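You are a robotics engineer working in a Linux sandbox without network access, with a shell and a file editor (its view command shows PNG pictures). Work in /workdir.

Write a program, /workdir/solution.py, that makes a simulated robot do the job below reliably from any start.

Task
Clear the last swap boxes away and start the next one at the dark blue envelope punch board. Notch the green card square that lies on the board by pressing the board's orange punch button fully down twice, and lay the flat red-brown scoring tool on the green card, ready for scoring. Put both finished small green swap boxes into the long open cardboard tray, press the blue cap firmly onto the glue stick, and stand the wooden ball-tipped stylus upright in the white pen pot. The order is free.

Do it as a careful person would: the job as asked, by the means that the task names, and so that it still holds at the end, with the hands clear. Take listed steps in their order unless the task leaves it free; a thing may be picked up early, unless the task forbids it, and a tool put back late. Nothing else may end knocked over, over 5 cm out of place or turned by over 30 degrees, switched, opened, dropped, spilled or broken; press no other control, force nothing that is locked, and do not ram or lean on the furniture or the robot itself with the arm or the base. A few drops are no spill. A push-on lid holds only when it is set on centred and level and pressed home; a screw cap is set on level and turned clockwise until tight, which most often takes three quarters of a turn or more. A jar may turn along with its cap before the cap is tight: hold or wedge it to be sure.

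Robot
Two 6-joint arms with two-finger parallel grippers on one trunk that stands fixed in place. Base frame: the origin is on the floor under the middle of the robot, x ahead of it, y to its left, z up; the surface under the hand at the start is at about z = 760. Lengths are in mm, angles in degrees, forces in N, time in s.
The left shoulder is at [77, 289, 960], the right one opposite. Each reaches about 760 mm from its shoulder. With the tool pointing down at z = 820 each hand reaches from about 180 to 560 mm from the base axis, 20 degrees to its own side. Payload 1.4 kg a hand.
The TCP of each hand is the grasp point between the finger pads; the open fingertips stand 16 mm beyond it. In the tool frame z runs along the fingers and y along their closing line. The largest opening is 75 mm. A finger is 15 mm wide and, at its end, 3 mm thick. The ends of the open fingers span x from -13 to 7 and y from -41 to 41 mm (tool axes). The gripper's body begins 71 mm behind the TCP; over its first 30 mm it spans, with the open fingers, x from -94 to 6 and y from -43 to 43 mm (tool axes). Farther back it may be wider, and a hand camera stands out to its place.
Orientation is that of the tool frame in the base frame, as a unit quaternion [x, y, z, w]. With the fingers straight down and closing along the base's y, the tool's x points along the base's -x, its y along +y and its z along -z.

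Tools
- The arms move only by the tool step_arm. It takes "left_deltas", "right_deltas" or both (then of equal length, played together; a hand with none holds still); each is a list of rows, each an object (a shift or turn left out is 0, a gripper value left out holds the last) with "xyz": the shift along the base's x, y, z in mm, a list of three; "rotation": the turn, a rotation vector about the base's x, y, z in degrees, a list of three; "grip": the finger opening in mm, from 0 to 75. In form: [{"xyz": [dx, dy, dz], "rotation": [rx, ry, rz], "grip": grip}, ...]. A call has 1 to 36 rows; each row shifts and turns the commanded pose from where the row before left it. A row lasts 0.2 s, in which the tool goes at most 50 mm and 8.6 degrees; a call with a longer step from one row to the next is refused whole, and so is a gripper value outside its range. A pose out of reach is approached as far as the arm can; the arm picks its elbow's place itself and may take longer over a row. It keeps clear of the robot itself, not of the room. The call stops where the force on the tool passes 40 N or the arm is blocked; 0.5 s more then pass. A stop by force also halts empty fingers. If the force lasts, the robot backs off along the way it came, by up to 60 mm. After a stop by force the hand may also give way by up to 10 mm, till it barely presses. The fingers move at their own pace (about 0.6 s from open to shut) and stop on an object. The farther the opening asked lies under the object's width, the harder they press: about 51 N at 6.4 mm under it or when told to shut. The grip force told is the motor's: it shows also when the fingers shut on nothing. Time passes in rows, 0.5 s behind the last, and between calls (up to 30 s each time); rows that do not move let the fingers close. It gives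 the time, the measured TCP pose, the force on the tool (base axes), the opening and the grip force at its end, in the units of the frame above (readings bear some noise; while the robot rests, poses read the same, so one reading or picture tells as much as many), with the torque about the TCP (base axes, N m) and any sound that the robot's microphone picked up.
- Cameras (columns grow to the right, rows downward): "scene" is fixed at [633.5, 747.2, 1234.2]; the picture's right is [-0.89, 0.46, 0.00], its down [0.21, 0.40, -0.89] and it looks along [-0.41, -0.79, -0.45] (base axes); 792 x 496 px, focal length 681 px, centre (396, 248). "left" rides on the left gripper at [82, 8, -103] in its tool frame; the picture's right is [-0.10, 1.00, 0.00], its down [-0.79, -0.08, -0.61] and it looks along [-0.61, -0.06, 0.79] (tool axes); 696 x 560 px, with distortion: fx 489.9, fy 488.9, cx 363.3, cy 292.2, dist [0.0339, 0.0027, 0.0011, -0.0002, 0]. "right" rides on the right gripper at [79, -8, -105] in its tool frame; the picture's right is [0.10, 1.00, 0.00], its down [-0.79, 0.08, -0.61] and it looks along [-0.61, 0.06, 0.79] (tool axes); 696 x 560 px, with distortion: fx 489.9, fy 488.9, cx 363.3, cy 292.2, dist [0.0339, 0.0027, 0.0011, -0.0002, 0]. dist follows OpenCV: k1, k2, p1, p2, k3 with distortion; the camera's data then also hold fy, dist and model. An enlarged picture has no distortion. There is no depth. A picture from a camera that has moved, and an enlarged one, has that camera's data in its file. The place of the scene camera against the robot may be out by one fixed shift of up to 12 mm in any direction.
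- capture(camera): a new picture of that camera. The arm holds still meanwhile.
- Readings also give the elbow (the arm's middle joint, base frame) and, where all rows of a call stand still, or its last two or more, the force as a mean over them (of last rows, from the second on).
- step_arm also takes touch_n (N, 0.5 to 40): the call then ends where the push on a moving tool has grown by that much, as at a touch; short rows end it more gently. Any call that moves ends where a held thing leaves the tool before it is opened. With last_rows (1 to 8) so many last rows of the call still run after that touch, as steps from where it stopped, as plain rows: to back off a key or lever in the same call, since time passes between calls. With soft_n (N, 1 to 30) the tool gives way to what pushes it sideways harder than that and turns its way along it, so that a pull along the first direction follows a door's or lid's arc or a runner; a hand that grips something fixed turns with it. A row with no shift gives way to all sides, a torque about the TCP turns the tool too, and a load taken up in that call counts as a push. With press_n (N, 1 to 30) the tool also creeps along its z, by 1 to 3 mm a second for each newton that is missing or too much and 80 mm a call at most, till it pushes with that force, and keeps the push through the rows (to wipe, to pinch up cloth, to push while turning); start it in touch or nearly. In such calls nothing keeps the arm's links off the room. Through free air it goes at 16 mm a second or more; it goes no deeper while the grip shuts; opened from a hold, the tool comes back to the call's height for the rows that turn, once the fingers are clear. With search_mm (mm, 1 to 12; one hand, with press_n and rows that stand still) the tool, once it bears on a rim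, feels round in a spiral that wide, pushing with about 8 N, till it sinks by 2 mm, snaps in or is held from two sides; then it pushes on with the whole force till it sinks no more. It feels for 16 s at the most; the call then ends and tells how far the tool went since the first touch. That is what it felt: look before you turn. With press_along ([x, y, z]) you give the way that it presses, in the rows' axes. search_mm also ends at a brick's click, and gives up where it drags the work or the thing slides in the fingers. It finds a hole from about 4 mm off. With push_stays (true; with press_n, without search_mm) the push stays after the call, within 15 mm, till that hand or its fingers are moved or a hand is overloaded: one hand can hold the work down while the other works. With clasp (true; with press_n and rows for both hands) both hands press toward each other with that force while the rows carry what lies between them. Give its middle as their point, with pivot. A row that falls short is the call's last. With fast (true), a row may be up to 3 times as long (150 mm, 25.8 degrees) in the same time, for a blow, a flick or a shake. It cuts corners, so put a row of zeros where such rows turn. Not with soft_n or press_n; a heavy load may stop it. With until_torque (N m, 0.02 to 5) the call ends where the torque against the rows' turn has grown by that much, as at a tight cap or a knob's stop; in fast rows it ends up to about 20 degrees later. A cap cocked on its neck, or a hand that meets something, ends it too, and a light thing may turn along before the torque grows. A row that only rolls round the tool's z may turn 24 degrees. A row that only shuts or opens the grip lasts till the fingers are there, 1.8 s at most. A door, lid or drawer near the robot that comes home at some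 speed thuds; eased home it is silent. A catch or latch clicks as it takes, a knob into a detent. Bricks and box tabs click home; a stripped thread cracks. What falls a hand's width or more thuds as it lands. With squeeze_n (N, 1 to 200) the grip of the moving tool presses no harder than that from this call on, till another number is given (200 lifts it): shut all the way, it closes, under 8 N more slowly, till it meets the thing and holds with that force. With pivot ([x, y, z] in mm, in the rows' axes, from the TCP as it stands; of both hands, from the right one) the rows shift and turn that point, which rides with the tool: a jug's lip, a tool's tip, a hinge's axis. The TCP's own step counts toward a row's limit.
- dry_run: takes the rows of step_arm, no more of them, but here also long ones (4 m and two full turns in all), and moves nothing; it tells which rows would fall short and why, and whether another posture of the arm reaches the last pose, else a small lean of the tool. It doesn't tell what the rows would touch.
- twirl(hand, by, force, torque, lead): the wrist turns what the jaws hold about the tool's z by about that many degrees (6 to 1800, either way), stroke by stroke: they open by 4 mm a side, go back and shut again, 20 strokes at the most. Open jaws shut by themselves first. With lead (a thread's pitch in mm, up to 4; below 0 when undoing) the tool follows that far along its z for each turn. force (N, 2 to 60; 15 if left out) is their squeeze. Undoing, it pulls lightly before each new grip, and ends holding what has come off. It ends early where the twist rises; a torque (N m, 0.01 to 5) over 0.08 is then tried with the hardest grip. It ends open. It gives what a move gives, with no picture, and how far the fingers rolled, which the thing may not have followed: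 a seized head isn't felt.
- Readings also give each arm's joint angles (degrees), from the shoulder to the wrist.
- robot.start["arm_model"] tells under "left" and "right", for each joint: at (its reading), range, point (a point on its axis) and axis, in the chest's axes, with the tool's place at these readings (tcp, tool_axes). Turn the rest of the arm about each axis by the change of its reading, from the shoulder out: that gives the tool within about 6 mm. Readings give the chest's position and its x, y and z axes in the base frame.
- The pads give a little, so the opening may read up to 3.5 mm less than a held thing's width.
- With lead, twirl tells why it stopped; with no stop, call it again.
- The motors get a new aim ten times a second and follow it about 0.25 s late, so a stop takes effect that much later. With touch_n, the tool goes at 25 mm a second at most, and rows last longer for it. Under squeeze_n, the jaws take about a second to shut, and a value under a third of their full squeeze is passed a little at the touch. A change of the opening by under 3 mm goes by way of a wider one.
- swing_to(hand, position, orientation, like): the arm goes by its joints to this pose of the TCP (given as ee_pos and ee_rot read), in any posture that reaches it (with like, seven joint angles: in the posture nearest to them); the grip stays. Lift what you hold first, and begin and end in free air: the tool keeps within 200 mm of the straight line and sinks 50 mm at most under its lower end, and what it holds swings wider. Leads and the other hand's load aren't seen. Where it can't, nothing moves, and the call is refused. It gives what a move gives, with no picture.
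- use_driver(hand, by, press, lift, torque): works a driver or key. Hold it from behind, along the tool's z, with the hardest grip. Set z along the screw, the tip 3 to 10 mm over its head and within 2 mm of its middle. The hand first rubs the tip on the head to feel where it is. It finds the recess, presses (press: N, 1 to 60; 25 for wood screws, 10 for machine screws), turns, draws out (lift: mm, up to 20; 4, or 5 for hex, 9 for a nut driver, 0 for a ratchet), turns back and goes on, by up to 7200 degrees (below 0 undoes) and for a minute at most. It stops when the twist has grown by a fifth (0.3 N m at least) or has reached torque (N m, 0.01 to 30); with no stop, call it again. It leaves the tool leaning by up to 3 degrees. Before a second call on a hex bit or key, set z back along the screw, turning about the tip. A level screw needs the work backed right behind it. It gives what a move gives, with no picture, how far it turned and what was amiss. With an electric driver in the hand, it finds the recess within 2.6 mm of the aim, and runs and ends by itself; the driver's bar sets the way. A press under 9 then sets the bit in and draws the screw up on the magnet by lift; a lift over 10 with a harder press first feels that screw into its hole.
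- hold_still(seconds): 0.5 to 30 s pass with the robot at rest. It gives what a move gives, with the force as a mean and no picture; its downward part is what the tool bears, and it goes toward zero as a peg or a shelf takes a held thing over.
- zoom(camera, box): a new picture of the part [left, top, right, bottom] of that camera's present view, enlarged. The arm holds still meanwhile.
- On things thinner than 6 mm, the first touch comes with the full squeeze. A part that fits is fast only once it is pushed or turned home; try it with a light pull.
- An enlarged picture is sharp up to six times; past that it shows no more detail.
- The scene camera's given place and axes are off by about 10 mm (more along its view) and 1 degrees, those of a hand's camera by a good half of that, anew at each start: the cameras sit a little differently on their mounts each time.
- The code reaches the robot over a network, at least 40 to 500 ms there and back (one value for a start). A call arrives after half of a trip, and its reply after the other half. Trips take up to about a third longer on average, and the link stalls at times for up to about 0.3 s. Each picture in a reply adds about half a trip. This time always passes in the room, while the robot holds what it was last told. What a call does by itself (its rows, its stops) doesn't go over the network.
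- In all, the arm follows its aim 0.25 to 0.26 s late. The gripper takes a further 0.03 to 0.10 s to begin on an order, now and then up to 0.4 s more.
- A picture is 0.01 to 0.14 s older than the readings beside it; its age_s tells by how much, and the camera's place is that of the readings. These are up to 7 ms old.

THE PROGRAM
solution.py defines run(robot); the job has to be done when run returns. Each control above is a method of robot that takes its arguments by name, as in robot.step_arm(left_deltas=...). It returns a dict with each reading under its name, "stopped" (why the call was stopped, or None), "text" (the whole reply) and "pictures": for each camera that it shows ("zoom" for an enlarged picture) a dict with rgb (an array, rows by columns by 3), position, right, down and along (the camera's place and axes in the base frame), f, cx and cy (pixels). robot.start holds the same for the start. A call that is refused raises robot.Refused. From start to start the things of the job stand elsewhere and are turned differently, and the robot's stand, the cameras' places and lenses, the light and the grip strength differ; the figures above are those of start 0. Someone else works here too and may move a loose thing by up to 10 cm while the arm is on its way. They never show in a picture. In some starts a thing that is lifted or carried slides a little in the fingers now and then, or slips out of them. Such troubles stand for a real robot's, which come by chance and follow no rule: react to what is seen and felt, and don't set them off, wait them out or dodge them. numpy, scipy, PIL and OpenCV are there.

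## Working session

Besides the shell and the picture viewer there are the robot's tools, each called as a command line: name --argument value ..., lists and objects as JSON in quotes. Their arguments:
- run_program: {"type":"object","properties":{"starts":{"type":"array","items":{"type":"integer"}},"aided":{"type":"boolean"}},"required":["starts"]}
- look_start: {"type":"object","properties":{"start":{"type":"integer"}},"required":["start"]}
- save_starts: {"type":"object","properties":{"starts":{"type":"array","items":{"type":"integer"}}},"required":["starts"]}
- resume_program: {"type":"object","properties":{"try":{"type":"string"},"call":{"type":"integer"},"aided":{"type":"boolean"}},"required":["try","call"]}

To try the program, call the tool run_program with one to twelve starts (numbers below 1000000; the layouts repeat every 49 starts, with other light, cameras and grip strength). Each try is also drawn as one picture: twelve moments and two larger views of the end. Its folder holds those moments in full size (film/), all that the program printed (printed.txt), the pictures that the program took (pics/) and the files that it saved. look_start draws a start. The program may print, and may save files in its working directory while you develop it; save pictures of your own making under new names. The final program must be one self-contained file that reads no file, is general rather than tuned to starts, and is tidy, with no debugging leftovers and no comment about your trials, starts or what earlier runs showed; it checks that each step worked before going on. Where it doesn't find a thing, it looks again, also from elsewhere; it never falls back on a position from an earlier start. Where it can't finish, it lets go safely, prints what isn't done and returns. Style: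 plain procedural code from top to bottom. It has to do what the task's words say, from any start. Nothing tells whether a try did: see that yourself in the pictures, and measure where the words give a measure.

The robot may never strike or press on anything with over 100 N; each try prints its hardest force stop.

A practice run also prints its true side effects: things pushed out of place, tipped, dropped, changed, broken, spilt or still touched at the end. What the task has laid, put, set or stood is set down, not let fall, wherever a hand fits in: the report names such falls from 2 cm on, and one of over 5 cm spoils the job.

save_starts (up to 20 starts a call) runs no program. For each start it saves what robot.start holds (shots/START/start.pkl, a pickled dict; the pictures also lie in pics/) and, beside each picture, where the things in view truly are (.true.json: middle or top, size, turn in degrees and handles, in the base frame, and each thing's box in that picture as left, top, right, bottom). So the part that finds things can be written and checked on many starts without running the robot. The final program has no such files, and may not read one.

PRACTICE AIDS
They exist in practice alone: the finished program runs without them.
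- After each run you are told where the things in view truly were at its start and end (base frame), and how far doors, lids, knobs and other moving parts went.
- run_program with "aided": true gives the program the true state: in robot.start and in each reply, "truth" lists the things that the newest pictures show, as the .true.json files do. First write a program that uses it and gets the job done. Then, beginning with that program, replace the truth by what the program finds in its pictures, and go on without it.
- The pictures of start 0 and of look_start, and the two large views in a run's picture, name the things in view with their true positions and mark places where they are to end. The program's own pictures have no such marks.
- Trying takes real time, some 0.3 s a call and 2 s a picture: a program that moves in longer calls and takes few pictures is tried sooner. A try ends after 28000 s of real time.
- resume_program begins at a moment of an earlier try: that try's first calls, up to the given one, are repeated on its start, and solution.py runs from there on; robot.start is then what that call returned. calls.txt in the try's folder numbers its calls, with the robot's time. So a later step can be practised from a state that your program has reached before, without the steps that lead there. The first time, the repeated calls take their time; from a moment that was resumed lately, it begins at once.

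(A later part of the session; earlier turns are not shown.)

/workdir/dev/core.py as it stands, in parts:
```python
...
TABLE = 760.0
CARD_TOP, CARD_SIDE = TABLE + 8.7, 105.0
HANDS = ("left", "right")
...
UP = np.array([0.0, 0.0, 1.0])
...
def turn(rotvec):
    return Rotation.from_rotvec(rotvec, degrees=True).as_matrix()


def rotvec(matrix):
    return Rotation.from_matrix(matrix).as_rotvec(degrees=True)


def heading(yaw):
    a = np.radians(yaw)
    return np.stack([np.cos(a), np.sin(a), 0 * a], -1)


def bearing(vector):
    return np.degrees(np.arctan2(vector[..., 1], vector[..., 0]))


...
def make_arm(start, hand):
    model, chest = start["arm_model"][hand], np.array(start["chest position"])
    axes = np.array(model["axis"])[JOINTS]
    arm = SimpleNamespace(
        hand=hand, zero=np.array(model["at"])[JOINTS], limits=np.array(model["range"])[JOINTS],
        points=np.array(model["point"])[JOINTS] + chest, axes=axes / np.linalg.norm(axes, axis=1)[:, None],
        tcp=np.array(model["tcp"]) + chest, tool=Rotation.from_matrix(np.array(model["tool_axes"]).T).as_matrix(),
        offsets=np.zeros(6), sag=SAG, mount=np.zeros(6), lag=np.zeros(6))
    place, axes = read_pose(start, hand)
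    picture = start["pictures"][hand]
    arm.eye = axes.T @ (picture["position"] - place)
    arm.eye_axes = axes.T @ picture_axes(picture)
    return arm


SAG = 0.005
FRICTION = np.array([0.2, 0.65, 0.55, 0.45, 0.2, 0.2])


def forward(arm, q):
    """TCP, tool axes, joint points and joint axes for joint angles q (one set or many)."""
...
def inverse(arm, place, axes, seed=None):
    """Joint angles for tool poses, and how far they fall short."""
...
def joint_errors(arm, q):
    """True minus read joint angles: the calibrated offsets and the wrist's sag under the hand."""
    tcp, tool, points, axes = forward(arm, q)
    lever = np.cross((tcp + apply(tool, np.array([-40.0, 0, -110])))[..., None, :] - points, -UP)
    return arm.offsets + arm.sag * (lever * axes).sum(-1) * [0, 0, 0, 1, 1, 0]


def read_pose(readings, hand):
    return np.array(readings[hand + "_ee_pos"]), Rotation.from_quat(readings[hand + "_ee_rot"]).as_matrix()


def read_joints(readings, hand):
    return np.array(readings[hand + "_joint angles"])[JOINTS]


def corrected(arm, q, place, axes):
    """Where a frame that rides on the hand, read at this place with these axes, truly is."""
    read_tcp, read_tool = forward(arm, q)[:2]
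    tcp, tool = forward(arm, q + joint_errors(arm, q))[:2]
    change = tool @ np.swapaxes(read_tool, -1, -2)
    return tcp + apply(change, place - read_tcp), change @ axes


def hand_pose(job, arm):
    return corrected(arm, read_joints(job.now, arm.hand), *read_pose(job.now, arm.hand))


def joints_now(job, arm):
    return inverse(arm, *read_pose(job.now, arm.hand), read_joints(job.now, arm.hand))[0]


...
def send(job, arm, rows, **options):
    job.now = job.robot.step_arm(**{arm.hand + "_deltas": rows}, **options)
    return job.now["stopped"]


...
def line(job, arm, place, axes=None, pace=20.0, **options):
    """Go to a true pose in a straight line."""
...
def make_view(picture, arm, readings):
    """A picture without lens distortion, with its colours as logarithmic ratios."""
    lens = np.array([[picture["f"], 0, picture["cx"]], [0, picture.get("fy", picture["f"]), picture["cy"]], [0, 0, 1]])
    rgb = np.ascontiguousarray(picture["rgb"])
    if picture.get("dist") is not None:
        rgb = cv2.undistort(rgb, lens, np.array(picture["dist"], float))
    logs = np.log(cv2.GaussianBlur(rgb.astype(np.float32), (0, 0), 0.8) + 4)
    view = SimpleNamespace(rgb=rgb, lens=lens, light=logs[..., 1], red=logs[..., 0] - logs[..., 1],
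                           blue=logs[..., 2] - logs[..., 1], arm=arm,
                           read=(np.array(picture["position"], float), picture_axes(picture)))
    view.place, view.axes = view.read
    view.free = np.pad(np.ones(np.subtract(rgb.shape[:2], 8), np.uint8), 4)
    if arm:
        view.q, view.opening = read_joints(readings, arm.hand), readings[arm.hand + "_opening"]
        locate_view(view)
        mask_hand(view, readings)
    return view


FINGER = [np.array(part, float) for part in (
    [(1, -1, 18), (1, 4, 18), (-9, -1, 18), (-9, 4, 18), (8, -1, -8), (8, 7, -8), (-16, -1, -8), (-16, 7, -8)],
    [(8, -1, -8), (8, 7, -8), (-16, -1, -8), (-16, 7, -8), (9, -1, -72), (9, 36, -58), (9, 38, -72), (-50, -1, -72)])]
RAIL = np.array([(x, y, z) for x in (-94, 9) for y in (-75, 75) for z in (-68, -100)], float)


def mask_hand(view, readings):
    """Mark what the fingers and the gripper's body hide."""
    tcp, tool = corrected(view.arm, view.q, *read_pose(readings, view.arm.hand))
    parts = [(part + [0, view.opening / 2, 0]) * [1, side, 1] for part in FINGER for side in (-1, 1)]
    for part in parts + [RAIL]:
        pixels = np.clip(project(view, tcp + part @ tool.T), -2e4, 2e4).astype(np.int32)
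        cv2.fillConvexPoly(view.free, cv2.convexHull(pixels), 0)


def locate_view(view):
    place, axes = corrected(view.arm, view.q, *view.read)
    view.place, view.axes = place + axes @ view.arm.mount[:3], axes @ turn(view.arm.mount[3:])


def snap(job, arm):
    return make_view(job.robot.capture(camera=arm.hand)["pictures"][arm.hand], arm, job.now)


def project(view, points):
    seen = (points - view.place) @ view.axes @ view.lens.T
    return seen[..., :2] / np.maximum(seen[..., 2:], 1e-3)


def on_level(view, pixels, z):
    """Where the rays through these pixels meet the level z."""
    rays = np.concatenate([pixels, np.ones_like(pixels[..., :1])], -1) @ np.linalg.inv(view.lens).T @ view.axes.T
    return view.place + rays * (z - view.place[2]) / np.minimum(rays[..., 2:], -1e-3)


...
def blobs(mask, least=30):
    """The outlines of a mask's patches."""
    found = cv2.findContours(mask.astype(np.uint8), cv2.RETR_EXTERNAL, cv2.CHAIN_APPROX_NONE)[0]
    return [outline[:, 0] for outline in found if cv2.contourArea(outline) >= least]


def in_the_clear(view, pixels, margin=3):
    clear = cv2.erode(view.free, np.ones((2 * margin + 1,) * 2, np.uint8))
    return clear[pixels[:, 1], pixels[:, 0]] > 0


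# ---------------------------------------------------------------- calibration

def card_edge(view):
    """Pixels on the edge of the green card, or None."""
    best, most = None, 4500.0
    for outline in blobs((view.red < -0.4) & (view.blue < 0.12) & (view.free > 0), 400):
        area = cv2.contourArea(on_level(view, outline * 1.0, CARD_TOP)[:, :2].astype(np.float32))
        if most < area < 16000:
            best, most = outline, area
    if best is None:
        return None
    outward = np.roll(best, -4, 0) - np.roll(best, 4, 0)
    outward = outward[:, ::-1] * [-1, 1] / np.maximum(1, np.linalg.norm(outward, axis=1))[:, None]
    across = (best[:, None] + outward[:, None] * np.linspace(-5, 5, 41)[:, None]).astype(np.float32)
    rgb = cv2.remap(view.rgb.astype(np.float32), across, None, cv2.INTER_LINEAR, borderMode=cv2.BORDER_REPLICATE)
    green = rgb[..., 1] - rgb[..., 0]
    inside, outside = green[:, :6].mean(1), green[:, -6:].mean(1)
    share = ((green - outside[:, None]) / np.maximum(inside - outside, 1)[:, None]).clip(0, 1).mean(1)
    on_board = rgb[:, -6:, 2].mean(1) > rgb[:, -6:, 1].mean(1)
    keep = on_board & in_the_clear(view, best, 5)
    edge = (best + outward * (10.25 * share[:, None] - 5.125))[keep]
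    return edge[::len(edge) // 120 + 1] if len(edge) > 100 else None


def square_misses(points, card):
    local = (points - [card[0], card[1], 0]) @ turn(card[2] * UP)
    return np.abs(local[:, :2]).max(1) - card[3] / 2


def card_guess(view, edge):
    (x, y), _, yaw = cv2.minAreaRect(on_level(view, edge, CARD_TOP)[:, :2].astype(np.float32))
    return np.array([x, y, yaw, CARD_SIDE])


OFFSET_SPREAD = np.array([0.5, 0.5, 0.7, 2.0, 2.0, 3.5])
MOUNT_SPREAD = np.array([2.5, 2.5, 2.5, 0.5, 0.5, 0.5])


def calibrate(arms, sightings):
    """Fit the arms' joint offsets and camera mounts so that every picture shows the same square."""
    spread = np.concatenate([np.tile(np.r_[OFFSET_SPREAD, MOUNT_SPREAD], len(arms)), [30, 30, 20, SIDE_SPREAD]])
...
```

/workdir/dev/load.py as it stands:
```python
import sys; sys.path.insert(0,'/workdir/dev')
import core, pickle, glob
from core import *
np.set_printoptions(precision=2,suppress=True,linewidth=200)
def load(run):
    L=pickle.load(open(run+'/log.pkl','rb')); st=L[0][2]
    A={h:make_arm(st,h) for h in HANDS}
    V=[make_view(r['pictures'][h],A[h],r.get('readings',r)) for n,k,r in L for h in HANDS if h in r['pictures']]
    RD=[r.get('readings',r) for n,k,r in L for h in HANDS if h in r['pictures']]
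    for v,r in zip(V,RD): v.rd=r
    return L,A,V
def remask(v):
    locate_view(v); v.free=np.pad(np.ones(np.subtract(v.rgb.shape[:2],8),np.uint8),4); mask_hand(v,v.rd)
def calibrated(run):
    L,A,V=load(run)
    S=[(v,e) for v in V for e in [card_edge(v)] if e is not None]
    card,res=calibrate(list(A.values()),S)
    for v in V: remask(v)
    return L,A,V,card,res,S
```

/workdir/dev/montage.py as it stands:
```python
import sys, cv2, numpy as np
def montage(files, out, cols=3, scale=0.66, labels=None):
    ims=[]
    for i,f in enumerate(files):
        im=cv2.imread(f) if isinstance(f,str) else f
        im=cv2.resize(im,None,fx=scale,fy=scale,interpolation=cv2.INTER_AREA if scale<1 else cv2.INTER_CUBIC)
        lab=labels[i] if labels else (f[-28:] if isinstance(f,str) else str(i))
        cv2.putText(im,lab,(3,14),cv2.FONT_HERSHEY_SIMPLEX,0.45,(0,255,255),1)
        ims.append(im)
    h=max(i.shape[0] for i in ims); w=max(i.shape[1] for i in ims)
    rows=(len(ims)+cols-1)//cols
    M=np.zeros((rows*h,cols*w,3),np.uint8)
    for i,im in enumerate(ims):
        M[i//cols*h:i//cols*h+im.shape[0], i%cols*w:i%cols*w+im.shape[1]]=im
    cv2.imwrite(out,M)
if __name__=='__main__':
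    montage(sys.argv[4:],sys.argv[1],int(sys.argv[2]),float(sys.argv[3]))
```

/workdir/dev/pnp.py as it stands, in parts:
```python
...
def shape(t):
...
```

View /workdir/view/m1.png

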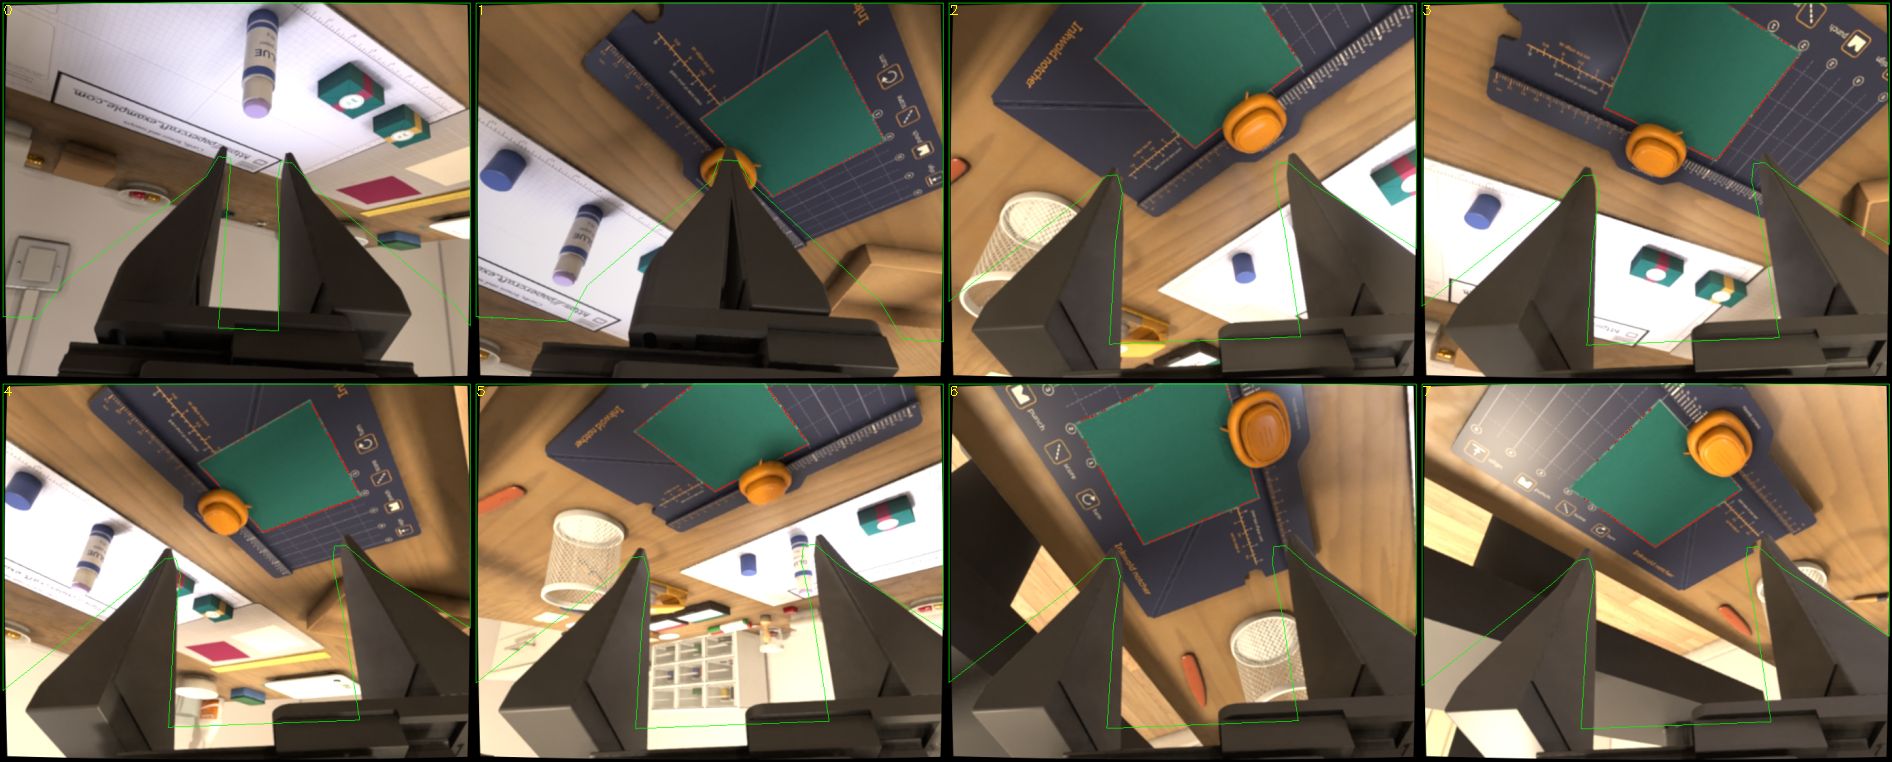

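```bash
cd /workdir/dev; cat ../view/ba.txt; cat > t_card.py <<'E'
from load import *
run='../runs/005_start2'; L,A,V=load(run); V=[v for v in V if v.arm.hand=='right']
C0,R0,C,Rc,X,ci,pi,xy,e=pickle.load(open(run+'/ba_right.pkl','rb'))
S=[]
for v,c,r in zip(V,C,Rc):
    ed=card_edge(v)
    if ed is not None: v.place,v.axes=c,r; S.append((v,ed))
def pts(x):
    g=turn(x[3:6]); out=[]
    for v,ed in S:
        w=SimpleNamespace(lens=v.lens,place=g@(v.place-[335,0,769])+[335,0,769]+x[:3],axes=g@v.axes); out.append(on_level(w,ed,769)[:,:2]-[335,0])
    return out
def res(x): return (np.abs(np.vstack(pts(x)))-x[6:8]).max(1)
x=np.r_[0,0,0,0,0,7,52,52.]
for sc in (5,1,.3): x=least_squares(res,x,loss='cauchy',f_scale=sc).x
print(x,np.median(np.abs(res(x))))
import PIL.Image
im=np.full((800,1600,3),255,np.uint8); rng=np.random.default_rng(0)
for P in pts(x):
    col=tuple(map(int,rng.integers(0,220,3))); d=np.abs(P)-x[6:8]; k=d.argmax(1); side=k*2+(P[np.arange(len(P)),k]>0); t=P[np.arange(len(P)),1-k]
    for s,tt,dd in zip(side,t,d.max(1)): cv2.circle(im,(int(400+tt*7),int(100+200*s-dd*50)),2,col,-1)
g=turn(x[3:6]); Y=(X-[335,0,769])@g.T+x[:3]; good=np.bincount(pi[e<.5],minlength=len(X))>=4
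for p in Y[good]: cv2.circle(im,(int(1200+p[0]*2.5),int(500-p[2]*25)),1,(0,0,0),-1)
for z in range(-10,15,5): cv2.line(im,(800,500-z*25),(1600,500-z*25),(0,0,255),1); cv2.putText(im,str(z),(800,500-z*25),0,.5,(0,0,255))
for s in range(4): cv2.line(im,(0,100+200*s),(800,100+200*s),(0,0,0),1); cv2.line(im,(0,50+200*s),(800,50+200*s),(200,200,200),1)
cv2.imwrite('../view/m1.png',im)
E
python3 t_card.py
```

```text
obs 1911 med 0.21418066464428703 inl [219 233 205 194 201 184 137  95  23   1  23  25 132]
obs 1955 med 0.18582890476467437 inl [161 248 165 260 136 207 123  65  39  14  15 107   6 240]
obs 2349 med 0.17202367189407533 inl [163 231 152 257 316 151 233 173 141  19  56  32 279]
obs 2659 med 0.20336436415929754 inl [157 237 209 222 263 152 205 136 127 173  77   8 160   3 267]
obs 2378 med 0.16559831570873812 inl [342 204 229 225 335 189 240 139   3   0  35  27 268]
[ -6.88 -13.42  -1.12  -2.12   0.17   7.16  52.87  52.94] 0.09051874120299175
```

View /workdir/view/m1.png

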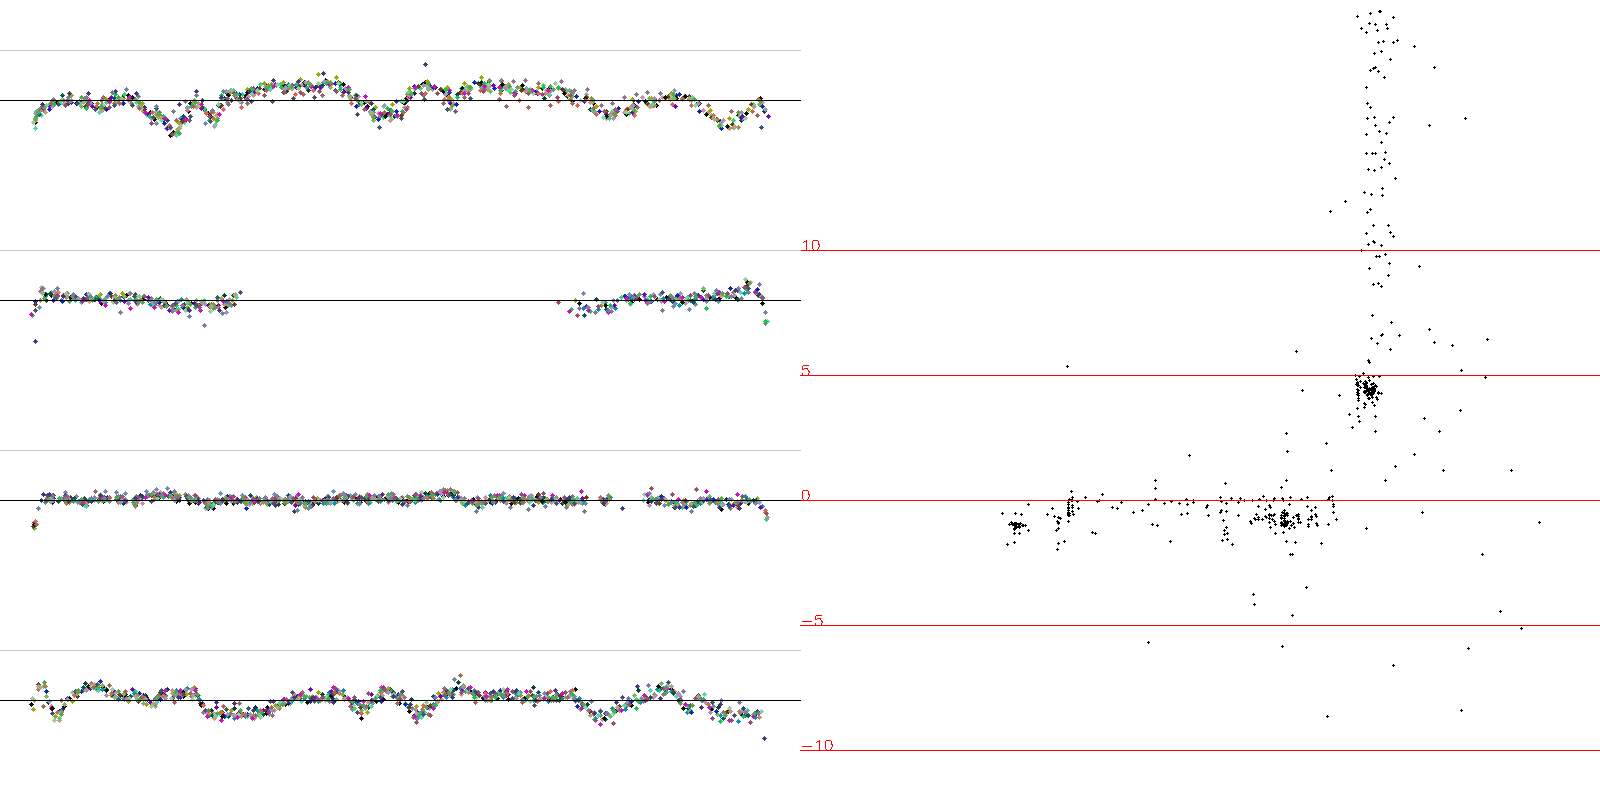

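```bash
cd /workdir; sleep 60; for s in 8 11 4 5; do for h in left right; do [ -f runs/007_start$s/ba_$h.pkl ] && (echo $s $h; python3 dev/fitmodel.py runs/007_start$s $h | tail -3 | sed 's/gauge.*//' | tr -s ' ' | tr '\n' ' '; echo); done; done
cat > dev/t_tip.py <<'E'
from load import *
from montage import montage
ims=[]
for run in sorted(glob.glob('../runs/007*')):
    L,A,V=load(run)
    for h in HANDS:
        W=[v for v in V if v.arm.hand==h and v.opening>73]
        like=[]
        for v in W:
            inner=np.zeros_like(v.free); 
            for x in ((190,520) if h=='right' else (206,536)): inner[330:400,x-15:x+15]=1
            ref=[np.median(c[inner>0]) for c in (v.light,v.red,v.blue)]
            like.append((v.light<ref[0]+0.55)&(abs(v.red-ref[1])<0.17)&(abs(v.blue-ref[2])<0.17))
        m=np.mean(like,0); ims.append(cv2.cvtColor((m[170:330,150:600]*255).astype(np.uint8),cv2.COLOR_GRAY2BGR))
        
montage(ims,'../view/m1.png',4,1.0)
E
cd dev; python3 t_tip.py
```

```text
8 left
both rms [0.25 0.31 0.19 0.1 0.05 0.04]   off [ 0.54 0.21 -0.45 -4.97 3.32 6.29] mount [ 2.15 -3.77 -4.88 -0.02 0.07 0.06]   sag [-0. 0.04 0.15 -0.01 0.38 -0. ] bl [-0.13 -0.04 -0.01 -0.09 -0.09 -0.06] 
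8 right
both rms [0.26 0.37 0.15 0.03 0.04 0.03]   off [ 0.01 0.34 0.8 0.93 -0.42 -0.6 ] mount [-4.93 -1.88 -5.27 0.41 0.32 0.08]   sag [-0. 0.04 -0.13 0.52 0.49 -0. ] bl [-0.14 0.03 0.1 -0.01 -0.04 -0.03] 
11 left
both rms [0.23 0.18 0.23 0.07 0.06 0.03]   off [ 0.18 0.13 1.1 -0.27 2.09 -1.47] mount [-3.25 1.79 -0.69 -0.1 -0.24 -0.06]   sag [-0. 0.05 -0.14 0.53 0.57 0. ] bl [-0.13 -0.03 0. -0.06 -0.03 0.01] 
11 right
both rms [0.27 0.3 0.36 0.06 0.1 0.04]   off [0.15 0.17 0.8 3.5 0.98 1.53] mount [ 2.78 -3.26 5.73 -0.34 0.15 0.15]   sag [ 0. 0.03 -0.16 0.6 0.59 -0. ] bl [-0.15 -0.03 -0.01 -0.05 -0.03 0.01] 
4 left
both rms [0.29 0.15 0.12 0.02 0.02 0.05]   off [-0.04 0.3 0.42 -0.46 -1.43 0.82] mount [ 0.44 4.26 2.89 -0.03 0.12 -0.16]   sag [ 0. 0.03 -0. 0.14 0.28 0. ] bl [-0.16 -0.01 0.03 -0.06 -0.07 -0.02] 
4 right
both rms [0.31 0.32 0.45 0.05 0.03 0.08]   off [-0.2 0.18 0.45 2.53 -1.56 1.33] mount [ 0.4 -1.49 -1.32 -0.02 -0.39 0.1 ]   sag [ 0. 0.07 0.06 0.2 0.01 -0. ] bl [-0.18 -0.03 0.1 0.06 0.05 -0.07] 
5 left
both rms [0.18 0.22 0.2 0.05 0.05 0.04]   off [-0.14 0.35 0.41 -0.28 -1.59 1.2 ] mount [-1.93 -1.57 0.37 0.13 0.54 0.04]   sag [-0. 0.04 0.02 0.21 0.53 0. ] bl [-0.16 0.01 0.06 -0.03 -0.08 -0.01] 
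5 right
both rms [0.3 0.19 1.7 0.2 0.11 0.18]   off [ 0.21 1. 0.47 4.49 2.78 -0.51] mount [ -2.08 -3.59 -14. -1.02 0.06 0.12]   sag [-0. 0.11 -0.32 -0.91 0.02 0. ] bl [-0.27 -0.25 -0.12 -0.23 -0.17 -0.15] 
```

View /workdir/view/m1.png

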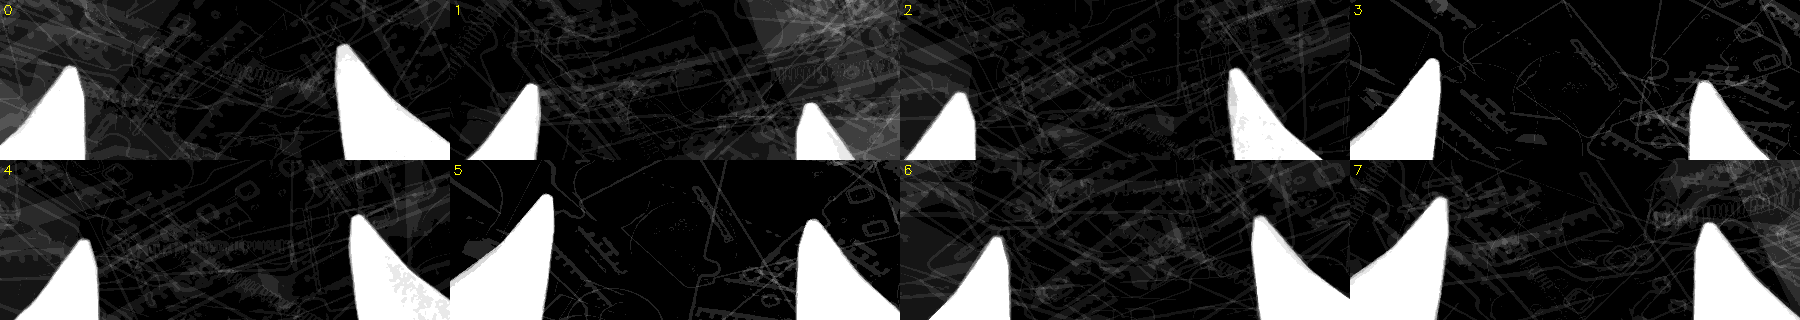

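```bash
cd /workdir; python3 - <<'E'
s=open('dev/core.py').read()
s=s.replace("offsets=np.zeros(6), sag=SAG, mount=np.zeros(6), lag=np.zeros(6))","offsets=np.zeros(6), mount=np.zeros(6), slack=np.zeros(6), lag=np.zeros(6))")
s=s.replace("""SAG = 0.005
FRICTION = np.array([0.2, 0.65, 0.55, 0.45, 0.2, 0.2])
""","""SAG = np.array([0, 0.0008, 0.0015, 0.006, 0.006, 0])
BACKLASH = np.array([0.15, 0, 0, 0.05, 0.05, 0.04])
FRICTION = np.array([0.2, 0.65, 0.55, 0.45, 0.2, 0.2]) + BACKLASH
""")
s=s.replace("arm.sag * (lever * axes).sum(-1) * [0, 0, 0, 1, 1, 0]","SAG * (lever * axes).sum(-1)")
s=s.replace("def corrected(arm, q, place, axes):","def corrected(arm, q, slack, place, axes):")
s=s.replace("forward(arm, q + joint_errors(arm, q))[:2]","forward(arm, q - slack + joint_errors(arm, q))[:2]")
s=s.replace("corrected(arm, read_joints(job.now, arm.hand), *read_pose","corrected(arm, read_joints(job.now, arm.hand), arm.slack, *read_pose")
s=s.replace("return inverse(arm, *read_pose(job.now, arm.hand), read_joints(job.now, arm.hand))[0]","return inverse(arm, *read_pose(job.now, arm.hand), read_joints(job.now, arm.hand))[0] - arm.slack")
s=s.replace("""    job.now = job.robot.step_arm(**{arm.hand + "_deltas": rows}, **options)
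""","""    before = read_joints(job.now, arm.hand)
    job.now = job.robot.step_arm(**{arm.hand + "_deltas": rows}, **options)
    arm.slack = np.clip(arm.slack + read_joints(job.now, arm.hand) - before, -BACKLASH, BACKLASH)
""")
s=s.replace("""        view.q, view.opening = read_joints(readings, arm.hand), readings[arm.hand + "_opening"]
        locate_view(view)
        mask_hand(view, readings)
""","""        view.q, view.slack = read_joints(readings, arm.hand), arm.slack
        view.opening = readings[arm.hand + "_opening"]
        locate_view(view)
""")
a=s.index("FINGER = ["); b=s.index("def snap(")
s=s[:a]+'''FINGER = [np.array(part, float) for part in (
    [(4, -1, 19), (4, 4, 19), (-9, -1, 19), (-9, 4, 19), (8, -1, -8), (8, 8, -8), (-16, -1, -8), (-16, 8, -8)],
    [(8, -1, -8), (8, 8, -8), (-16, -1, -8), (-16, 8, -8), (9, -1, -72), (9, 26, -52), (9, 29, -72), (-50, -1, -72)])]
RAIL = np.array([(x, y, z) for x in (-94, 9) for y in (-75, 75) for z in (-64, -100)], float)


def hand_pixels(view, points, mount):
    """Where points given in the tool frame show in that hand's camera."""
    arm = view.arm
    eye = SimpleNamespace(lens=view.lens, place=arm.eye + arm.eye_axes @ mount[:3], axes=arm.eye_axes @ turn(mount[3:]))
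    return project(eye, points)


def locate_view(view):
    """Give a hand camera's view its true place, and mark what the gripper hides."""
    place, axes = corrected(view.arm, view.q, view.slack, *view.read)
    view.place, view.axes = place + axes @ view.arm.mount[:3], axes @ turn(view.arm.mount[3:])
    view.free = np.pad(np.ones(np.subtract(view.rgb.shape[:2], 12), np.uint8), 6)
    for part in [(part + [0, view.opening / 2, 0]) * [1, side, 1] for part in FINGER for side in (-1, 1)] + [RAIL]:
        pixels = np.clip(hand_pixels(view, part, view.arm.mount), -2e4, 2e4).astype(np.int32)
        cv2.fillConvexPoly(view.free, cv2.convexHull(pixels), 0)


'''+s[b:]
s=s[:s.index("# ---------------------------------------------------------------- calibration")]+'''# ---------------------------------------------------------------- calibration

def card_corners(view):
    """The pixels of the green card's four corners, or None."""
    best, most = None, 4500.0
    for outline in blobs((view.red < -0.4) & (view.blue < 0.12) & (view.free > 0), 400):
        area = cv2.contourArea(on_level(view, outline * 1.0, CARD_TOP)[:, :2].astype(np.float32))
        if most < area < 17000:
            best, most = outline, area
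    if best is None:
        return None
    outward = np.roll(best, -4, 0) - np.roll(best, 4, 0)
    outward = outward[:, ::-1] * [-1, 1] / np.maximum(1, np.linalg.norm(outward, axis=1))[:, None]
    across = (best[:, None] + outward[:, None] * np.linspace(-5, 5, 41)[:, None]).astype(np.float32)
    rgb = cv2.remap(view.rgb.astype(np.float32), across, None, cv2.INTER_LINEAR, borderMode=cv2.BORDER_REPLICATE)
    green = rgb[..., 1] - rgb[..., 0]
    inside, outside = green[:, :6].mean(1), green[:, -6:].mean(1)
    share = ((green - outside[:, None]) / np.maximum(inside - outside, 1)[:, None]).clip(0, 1).mean(1)
    on_board = rgb[:, -6:, 2].mean(1) > rgb[:, -6:, 1].mean(1)
    edge = (best + outward * (10.25 * share[:, None] - 5.125))[on_board & in_the_clear(view, best, 5)]
    if len(edge) < 100:
        return None
    flat = on_level(view, edge, CARD_TOP)
    run = flat[8:] - flat[:-8]
    yaw = bearing(heading(4 * bearing(run[np.linalg.norm(run, axis=1) < 15])).sum(0)) / 4
    lines = []
    for normal in heading(yaw + np.arange(0, 360, 90)):
        out, along = flat[4:-4] @ normal, flat[4:-4] @ np.cross(UP, normal)
        side = (out > out.max() - 9) & (np.abs(run @ normal) < 0.3 * np.linalg.norm(run, axis=1))
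        if side.sum() < 20 or np.ptp(along[side]) < 35:
            return None
        dx, dy, x, y = cv2.fitLine(edge[4:-4][side].astype(np.float32), cv2.DIST_HUBER, 0.5, 0.01, 0.001).ravel()
        lines.append(np.cross([x, y, 1.0], [x + dx, y + dy, 1.0]))
    corners = np.cross(lines, np.roll(lines, 1, 0))
    corners = corners[:, :2] / corners[:, 2:]
    flat = on_level(view, corners, CARD_TOP)
    sides = np.linalg.norm(flat - np.roll(flat, 1, 0), axis=1)
    return corners if np.abs(np.log(sides / CARD_SIDE)).max() < 0.25 else None


def card_pose(view, corners):
    flat = on_level(view, corners, CARD_TOP)
    return flat.mean(0), bearing(heading(4 * bearing(flat - np.roll(flat, 1, 0))).sum(0)) / 4


FINGERTIP = np.array([2.0, 1.5, 16.0])


def fingertips(view):
    return (FINGERTIP + [0, view.opening / 2, 0]) * [[1, -1, 1], [1, 1, 1]]


def fingertip_pixels(views):
    """The tips of the open fingers: the grey shapes that stay put while the background changes."""
    found = []
    for side in (-1, 1):
        x, y = hand_pixels(views[0], np.array([5, side * 47.0, -35]), np.zeros(6)).astype(int)
        votes = []
        for view in views:
            light, red, blue = [channel - np.median(channel[y - 15:y + 15, x - 10:x + 10])
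                                for channel in (view.light, view.red, view.blue)]
            votes.append((light < 0.55) & (np.abs(red) < 0.17) & (np.abs(blue) < 0.17))
        steady = cv2.morphologyEx((np.mean(votes, 0) > 0.65).astype(np.uint8), cv2.MORPH_OPEN, np.ones((3, 3)))
        labels = cv2.connectedComponents(steady)[1]
        rows, columns = np.nonzero((labels == labels[y, x])[:y, max(0, x - 130):x + 130])
        found.append([columns[rows < rows.min() + 4].mean() + max(0, x - 130), rows.min()])
    return np.array(found)


OFFSET_SPREAD = np.array([0.3, 0.3, 0.4, 2.5, 2.5, 3.5])
MOUNT_SPREAD = np.array([3.5, 3.5, 3.5, 0.35, 0.35, 0.35])
SIDE_SPREAD = 1.0
TIP_SIGMA = 1.0


def calibrate(sightings, tips):
    """Fit the arms' joint offsets and camera mounts to the fingertips and to every picture of the card."""
    arms = [seen[0][0].arm for seen in sightings]
    spread = np.r_[np.tile(np.r_[OFFSET_SPREAD, MOUNT_SPREAD], len(arms)), 30, 30, 20, SIDE_SPREAD]
    middles, yaws = zip(*[card_pose(*one) for seen in sightings for one in seen])
    guess = np.r_[np.median(middles, 0)[:2], bearing(heading(4 * np.array(yaws)).sum(0)) / 4, CARD_SIDE]

    def misses(x):
        card_x, card_y, yaw, side = guess + (x * spread)[-4:]
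        out = []
        for arm, own, seen, tip in zip(arms, (x * spread)[:-4].reshape(-1, 12), sightings, tips):
            arm.offsets, arm.mount = own[:6], own[6:]
            views, corners = zip(*seen)
            places, axes = corrected(arm, *map(np.array, zip(*[(view.q, view.slack, *view.read) for view in views])))
            flat = np.array([on_level(SimpleNamespace(lens=views[0].lens, place=place + rot @ own[6:9],
                                                      axes=rot @ turn(own[9:])), pixels, CARD_TOP)
                             for place, rot, pixels in zip(places, axes, corners)])
            local = ((flat - [card_x, card_y, 0]) @ turn(yaw * UP))[..., :2]
            miss = local - np.sign(local - local.mean(1, keepdims=True)) * side / 2
            shift = miss.mean(1, keepdims=True)
            out += [(shift / 0.6).ravel(), ((miss - shift) / 0.25).ravel(),
                    (hand_pixels(views[0], fingertips(views[0]), arm.mount) - tip).ravel() / TIP_SIGMA]
        return np.concatenate(out)

    x = np.zeros(len(spread))
    for scale in (30.0, 2.0):
        x = least_squares(lambda x: np.r_[np.arcsinh(misses(x) / scale) * scale, x], x, max_nfev=25).x
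    return guess + (x * spread)[-4:], np.sqrt(np.mean(misses(x) ** 2))
'''
s=s.replace("CARD_TOP, CARD_SIDE = TABLE + 8.7, 105.0","CARD_TOP, CARD_SIDE = TABLE + 8.7, 104.6")
open('dev/core.py','w').write(s)
E
cat > dev/load.py <<'E'
import sys; sys.path.insert(0,'/workdir/dev')
import core, pickle, glob
from core import *
np.set_printoptions(precision=2,suppress=True,linewidth=200)
def load(run):
    L=pickle.load(open(run+'/log.pkl','rb')); st=L[0][2]
    A={h:make_arm(st,h) for h in HANDS}; V=[]; last=st
    for i,(n,k,r) in enumerate(L):
        if 'time' in r:
            for h in HANDS: A[h].slack=np.clip(A[h].slack+read_joints(r,h)-read_joints(last,h),-BACKLASH,BACKLASH)
            last=r
        for c in r['pictures']:
            h=k['camera'] if c=='zoom' else c
            if h in HANDS: v=make_view(r['pictures'][c],A[h],last); v.rd=last; v.call=i; v.zoom=c=='zoom'; v.truth=r.get('truth'); V.append(v)
    return L,A,V
def calibrated(run,most=8):
    L,A,V=load(run)
    S=[[(v,e) for v in V if v.arm.hand==h and v.opening>73 and not v.zoom for e in [card_corners(v)] if e is not None][:most] for h in HANDS]
    S=[s for s in S if s]
    tips=[fingertip_pixels([v for v in V if v.arm is s[0][0].arm and v.opening>73 and not v.zoom][:8]) for s in S]
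    card,res=calibrate(S,tips)
    for v in V: locate_view(v)
    return L,A,V,card,res,S,tips
E
cat > dev/t_cal.py <<'E'
from load import *
import time,os
from montage import montage
core.TIP_SIGMA=float(os.environ.get('TS',1))
for run in sys.argv[1:]:
    t=time.time(); L,A,V,card,res,S,tips=calibrated(run,int(os.environ.get('N',8)))
    tr=[t['centre'] for t in L[0][2].get('truth',[]) if t['name']=='card square']
    print(run,'card',card,tr[:1],'res %.2f'%res,[len(s) for s in S],'t %.1f'%(time.time()-t))
    for s,tip in zip(S,tips):
        v=s[0][0]; h=v.arm.hand; a=v.arm
        eye=SimpleNamespace(lens=v.lens,place=a.eye+a.eye_axes@a.mount[:3],axes=a.eye_axes@turn(a.mount[3:]))
        rays=np.c_[tip,[1,1]]@np.linalg.inv(v.lens).T@eye.axes.T; P=eye.place+rays*(16-eye.place[2])/rays[:,2:]
        print('  ',h,A[h].offsets,A[h].mount,'tips',P[:,:2].ravel())
        if os.path.exists(run+f'/ba_{h}.pkl'):
            C0,R0,C,Rc,X,ci,pi,xy,e=pickle.load(open(run+f'/ba_{h}.pkl','rb')); ok=np.bincount(ci[e<1],minlength=len(C))>30
            W=[v for v in V if v.arm.hand==h]; P=np.array([v.place for v in W]); Q=np.array([v.axes for v in W])
            def err(x):
                g=turn(x[3:6]); return np.c_[(C-C.mean(0))@g.T*(1+x[6]/100)+C.mean(0)+x[:3]-P,rotvec(g@Rc@Q.transpose(0,2,1))]
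            s=least_squares(lambda x:(err(x)[ok]/[.5,.5,.5,.1,.1,.1]).ravel(),np.zeros(7),loss='soft_l1'); E=err(s.x)[ok]
            print('      pos err med,max',np.percentile(np.linalg.norm(E[:,:3],axis=1),[50,100]),'rot',np.percentile(np.linalg.norm(E[:,3:],axis=1),[50,100]))
ims=[]
for v in V[-14:-6]:
    im=v.rgb[...,::-1].copy(); cv2.drawContours(im,cv2.findContours(v.free,cv2.RETR_LIST,1)[0],-1,(0,255,0),1); ims.append(im)
montage(ims,'/workdir/view/m1.png',4,0.6)
E
cd dev; TS=100 python3 t_cal.py ../runs/005_start2 ../runs/007_start{4,5,11,8}
```

```text
../runs/005_start2 card [342.51  -3.1   -1.12 104.02] [[335.0, 0.0, 768.0]] res 0.84 [1, 8] t 2.2
   left [ 0.27 -0.45 -0.46 -3.29 -1.58 -2.22] [-3.23  1.19 -7.97 -0.3  -0.08  0.05] tips [ 73.53 -49.98  62.93  55.25]
   right [-0.16  0.05 -0.06  0.76  1.45 -6.95] [ 1.91  6.69  5.5  -0.06  0.14 -0.04] tips [ 50.86 -55.35  60.79  45.02]
      pos err med,max [ 1.33 10.74] rot [0.1  0.46]
../runs/007_start4 card [386.45  98.26  -0.35 104.26] [[385.0, 100.0, 768.0]] res 0.89 [8, 2] t 1.7
   left [-0.31 -0.31 -0.39 -0.26 -1.07  0.61] [ 4.31 -3.31  2.28  0.11  0.11 -0.04] tips [ 71.09 -38.23  61.76  59.65]
      pos err med,max [0.63 1.76] rot [0.23 0.42]
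   right [-0.98  0.19 -0.04  1.97 -0.67  0.99] [-8.21  0.67  1.47 -0.07 -0.05  0.2 ] tips [  3.36 -45.51  66.53  33.6 ]
      pos err med,max [2.59 4.5 ] rot [0.23 0.58]
../runs/007_start5 card [384.56  94.02  -0.72 104.11] [[385.0, 100.0, 768.0]] res 0.88 [8, 2] t 1.4
   left [-0.12 -0.22 -0.39 -0.02 -1.26  0.83] [-1.36  1.33  1.39  0.52 -0.15 -0.09] tips [ 68.58 -46.81  58.77  53.13]
      pos err med,max [0.77 1.79] rot [0.2  0.66]
   right [-0.22 -0.21 -0.1   1.78  3.57 -1.92] [-2.32  6.76  0.02 -0.01 -0.01  0.03] tips [ 53.58 -61.86  63.54  40.87]
      pos err med,max [2.2  7.28] rot [0.54 0.94]
../runs/007_start11 card [283.02  46.36  -0.92 104.59] [[285.0, 50.0, 768.0]] res 1.14 [6, 6] t 2.4
   left [ 1.45 -0.08 -0.94 -0.07  2.14 -1.5 ] [ 0.25  3.16  0.28 -0.09  0.25  0.2 ] tips [  5.21 -40.2   55.22  59.42]
      pos err med,max [1.66 2.73] rot [0.42 0.8 ]
   right [-1.1   0.17  0.02  2.28  1.94  1.09] [-2.71 -4.84  2.77  0.45  0.26  0.29] tips [ -3.98 -74.38  72.02  37.67]
      pos err med,max [1.3  3.25] rot [0.53 0.8 ]
../runs/007_start8 card [346.43  43.34  -1.44 104.2 ] [[335.0, 50.0, 768.0]] res 1.24 [4, 5] t 2.2
   left [ 1.2  -0.54 -0.59 -4.47  2.62  5.66] [-7.23  1.88 -5.94 -0.25  0.25  0.31] tips [  3.   -43.05   2.13  37.09]
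      pos err med,max [1.95 5.66] rot [0.39 0.91]
   right [-1.8   0.02 -0.54  0.56  0.54 -1.09] [-3.01  7.3  -0.79  0.51 -0.2  -0.08] tips [ 54.76 -63.99  65.03  43.04]
      pos err med,max [1.53 2.76] rot [0.3  0.66]
```

```bash
cd /workdir/dev; cat > t_abs.py <<'E'
from load import *
import os
data=[]
for run in ['../runs/005_start2']+sorted(glob.glob('../runs/007*')):
    L,A,VV=load(run); tr=np.array([t['centre'] for t in L[0][2]['truth'] if t['name']=='card square' and t['centre'][2]>766][0]); tr[2]=CARD_TOP
    for h in HANDS:
        if not os.path.exists(run+f'/ba_{h}.pkl'): continue
        C0,R0,C,Rc,X,ci,pi,xy,e=pickle.load(open(run+f'/ba_{h}.pkl','rb')); ok=np.bincount(ci[e<1],minlength=len(C))>50
        V=[v for v in VV if v.arm.hand==h]; S=[(i,v,c) for i,v in enumerate(V) if ok[i] for c in [card_corners(v)] if c is not None]
        if len(S)<3: continue
        def tf(x): g=turn(x[3:6]); return (C-tr)@g.T*(1+x[6]/100)+tr+x[:3],g@Rc
        def res(x):
            P,Q=tf(x); out=[]
            for i,v,c in S:
                l=((on_level(SimpleNamespace(lens=v.lens,place=P[i],axes=Q[i]),c,CARD_TOP)-tr)@turn(0.5*UP))[:,:2]; out.append(l-np.sign(l-l.mean(0))*104.4/2)
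            return np.ravel(out)
        x=least_squares(res,np.zeros(7)).x; s=least_squares(res,x,loss='soft_l1',f_scale=.3); P,Q=tf(s.x)
        data.append((run,h,A[h],[v for v,o in zip(V,ok) if o],P[ok],Q[ok])); print(run,h,len(S),'card rms %.2f'%np.sqrt(np.mean(s.fun**2)),'scale %.2f'%s.x[6])
pickle.dump([(r,h,a,[(v.q,v.slack,*v.read) for v in V],P,Q) for r,h,a,V,P,Q in data],open('abs.pkl','wb'))
E
python3 t_abs.py; cat > t_abs2.py <<'E'
from load import *
D=pickle.load(open('abs.pkl','rb'))
for run,h,a,R_,P,Q in D:
    q,sl,pl,ax=map(np.array,zip(*R_))
    for base in (1e-3,5):
        pr=np.r_[[5]*6,[5]*3,[.4]*3,[base]*3,[.1]*3,[.3]*3,.2]
        def err(x):
            a.offsets=x[:6]; p,r=corrected(a,q,sl,pl,ax); g=turn(x[15:18]); c=P.mean(0)*[1,1,0]+[0,0,769]
            return np.c_[(p+r@x[6:9]+x[12:15]-c)@g.T*(1+x[21]/100)+c+x[18:21]-P,rotvec(g@r@turn(x[9:12])@Q.transpose(0,2,1))]
        s=least_squares(lambda x:np.r_[(err(x*pr)/[.4,.4,.4,.08,.08,.08]).ravel(),x],np.zeros(22),loss='soft_l1'); x=s.x*pr
        print(run[-8:],h[0],len(q),'cost %.0f'%s.cost,'rms',np.sqrt((err(x)**2).mean(0)),'off',x[:6].round(1),'mnt',x[6:9].round(1),x[9:12].round(1),'base',x[12:15].round(1),'g',x[15:18].round(1),x[21].round(1))
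E
python3 t_abs2.py | tr -s ' '
```

```text
../runs/005_start2 right 23 card rms 0.17 scale -1.37
../runs/007_start11 left 6 card rms 0.17 scale 1.03
../runs/007_start11 right 7 card rms 0.19 scale 0.98
../runs/007_start4 left 9 card rms 0.14 scale -0.12
../runs/007_start4 right 3 card rms 0.14 scale 0.55
../runs/007_start5 left 9 card rms 0.15 scale -0.46
../runs/007_start5 right 3 card rms 0.13 scale -0.68
../runs/007_start8 left 4 card rms 0.20 scale 1.60
../runs/007_start8 right 6 card rms 0.16 scale -0.36
5_start2 r 32 cost 80 rms [0.26 0.26 0.32 0.08 0.06 0.04] off [ 0.6 0. -0.4 1.2 0.7 -7.8] mnt [ 0. -1.4 0.9] [-0.1 0.1 0. ] base [ 0. 0. -0.] g [-0.6 -0.6 0. ] -0.1
5_start2 r 32 cost 46 rms [0.23 0.23 0.28 0.06 0.06 0.04] off [ 0.7 0.3 -0.3 1.4 0.7 -7.8] mnt [-0.1 -0.9 0.3] [-0.1 0.1 0. ] base [11. 2. 0.2] g [-0.3 -1. 0. ] -0.1
_start11 l 11 cost 52 rms [0.25 0.26 0.44 0.12 0.13 0.05] off [ 0.7 0.5 -1.1 0.5 2. -1.3] mnt [2.1 2.3 0.9] [-0.2 0.1 0.1] base [-0. -0. -0.] g [ 0. -1. 0.7] 0.6
_start11 l 11 cost 36 rms [0.26 0.18 0.44 0.12 0.13 0.05] off [-0. 0.5 -1. 0.5 2. -1.4] mnt [2.2 2.5 0.7] [-0.3 0.1 0.1] base [-1.7 -5.8 -0.1] g [ 0. -1. 0.] 0.6
_start11 r 13 cost 103 rms [0.36 0.45 0.54 0.09 0.12 0.05] off [ 0.3 0.4 -0.3 3.1 1.2 1.5] mnt [-3.4 -7.4 3.6] [0.1 0.3 0.3] base [ 0. 0. -0.] g [-0.1 -0.9 0.3] 0.3
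_start11 r 13 cost 43 rms [0.28 0.4 0.48 0.07 0.12 0.05] off [ 0.7 0.3 -0.5 3.5 1.1 1.6] mnt [-3.3 -6.7 2.9] [0.1 0.3 0.3] base [19.6 -1.2 -3.1] g [-0.2 -1. 0. ] 0.4
7_start4 l 9 cost 25 rms [0.32 0.24 0.22 0.06 0.14 0.05] off [-0.8 0.2 -0.6 0.1 -1.4 1. ] mnt [ 4.4 -3. 1.4] [ 0.1 0.1 -0. ] base [-0. -0. -0.] g [ 0.3 -0.8 0.1] 0.1
7_start4 l 9 cost 25 rms [0.34 0.18 0.24 0.06 0.14 0.05] off [-0.9 0.2 -0.7 0.2 -1.4 1. ] mnt [ 4.5 -2.9 1.3] [ 0.1 0.1 -0. ] base [-0.4 -1.2 -0.2] g [ 0.2 -0.8 0. ] 0.1
7_start4 r 6 cost 75 rms [1.07 0.47 0.83 0.29 0.11 0.12] off [-1.5 -0. 0. 2.2 -1.1 0.8] mnt [-1.4 -0.9 -1. ] [-0.4 -0.1 -0. ] base [ 0. -0. -0.] g [-0.3 -0. 0.8] 0.2
7_start4 r 6 cost 33 rms [0.69 0.29 0.43 0.19 0.12 0.07] off [-0.2 0.2 -0.5 3.2 -1.4 1.3] mnt [-1.8 -0.1 -2.3] [-0.4 -0.1 -0. ] base [16.8 -4.4 -3.9] g [-0.2 -0.7 0. ] 0.3
7_start5 l 10 cost 30 rms [0.41 0.16 0.41 0.06 0.14 0.05] off [-1.2 0.4 -0.8 0.5 -1.5 1.1] mnt [-1.3 1.6 0.6] [ 0.5 -0.2 -0.1] base [-0. 0. 0.] g [ 0.1 -0.9 -0.1] 0.3
7_start5 l 10 cost 29 rms [0.29 0.18 0.37 0.06 0.14 0.05] off [-1. 0.4 -0.6 0.3 -1.6 1.2] mnt [-1.4 1.2 1.2] [ 0.5 -0.1 -0.1] base [0.3 1.4 1.2] g [ 0.2 -0.8 -0. ] 0.5
7_start5 r 6 cost 106 rms [1.38 2.52 3.22 0.35 0.24 0.28] off [ 0.9 2.1 -3.5 3.7 3.7 -1.7] mnt [-6.2 4.1 0.3] [-0.7 0. 0.1] base [ 0. 0. -0.] g [ 0. -0. 0.1] 0.2
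7_start5 r 6 cost 77 rms [1.6 0.37 2.06 0.2 0.3 0.15] off [ 1.7 0.8 -0.8 2.9 2.9 -0.9] mnt [-6.1 5.7 -6.9] [-0.5 -0. 0. ] base [18.4 1.4 -1.9] g [-0. -1.1 0. ] 0.1
7_start8 l 9 cost 96 rms [0.25 0.54 0.19 0.17 0.15 0.08] off [ 1.1 0. -1.1 -4. 3.2 6.5] mnt [-4.2 2.1 -6.9] [0. 0.1 0.1] base [-0. 0. 0.] g [-0. -0.7 0.9] -0.1
7_start8 l 9 cost 34 rms [0.21 0.43 0.26 0.19 0.14 0.06] off [-0. -0.1 -1.1 -4.1 3.4 6.3] mnt [-4.1 1.7 -6.2] [0. 0.1 0.1] base [-21.3 -3.6 0.1] g [ 0. -0.4 0. ] -0.0
7_start8 r 10 cost 55 rms [0.38 0.42 0.39 0.11 0.05 0.04] off [-0.8 0.4 -0.6 1.2 -0.3 -0.7] mnt [-2.3 7.5 -1.7] [ 0.3 -0.3 -0.2] base [0. 0. 0.] g [-0.1 -0.9 1.2] 0.3
7_start8 r 10 cost 28 rms [0.32 0.43 0.27 0.08 0.06 0.03] off [ 0.5 0.4 -0.4 1. -0.4 -0.6] mnt [-2.4 7.1 -1.4] [ 0.3 -0.3 -0.2] base [10.3 -3.9 1.5] g [-0.1 -1.1 0. ] 0.3
```

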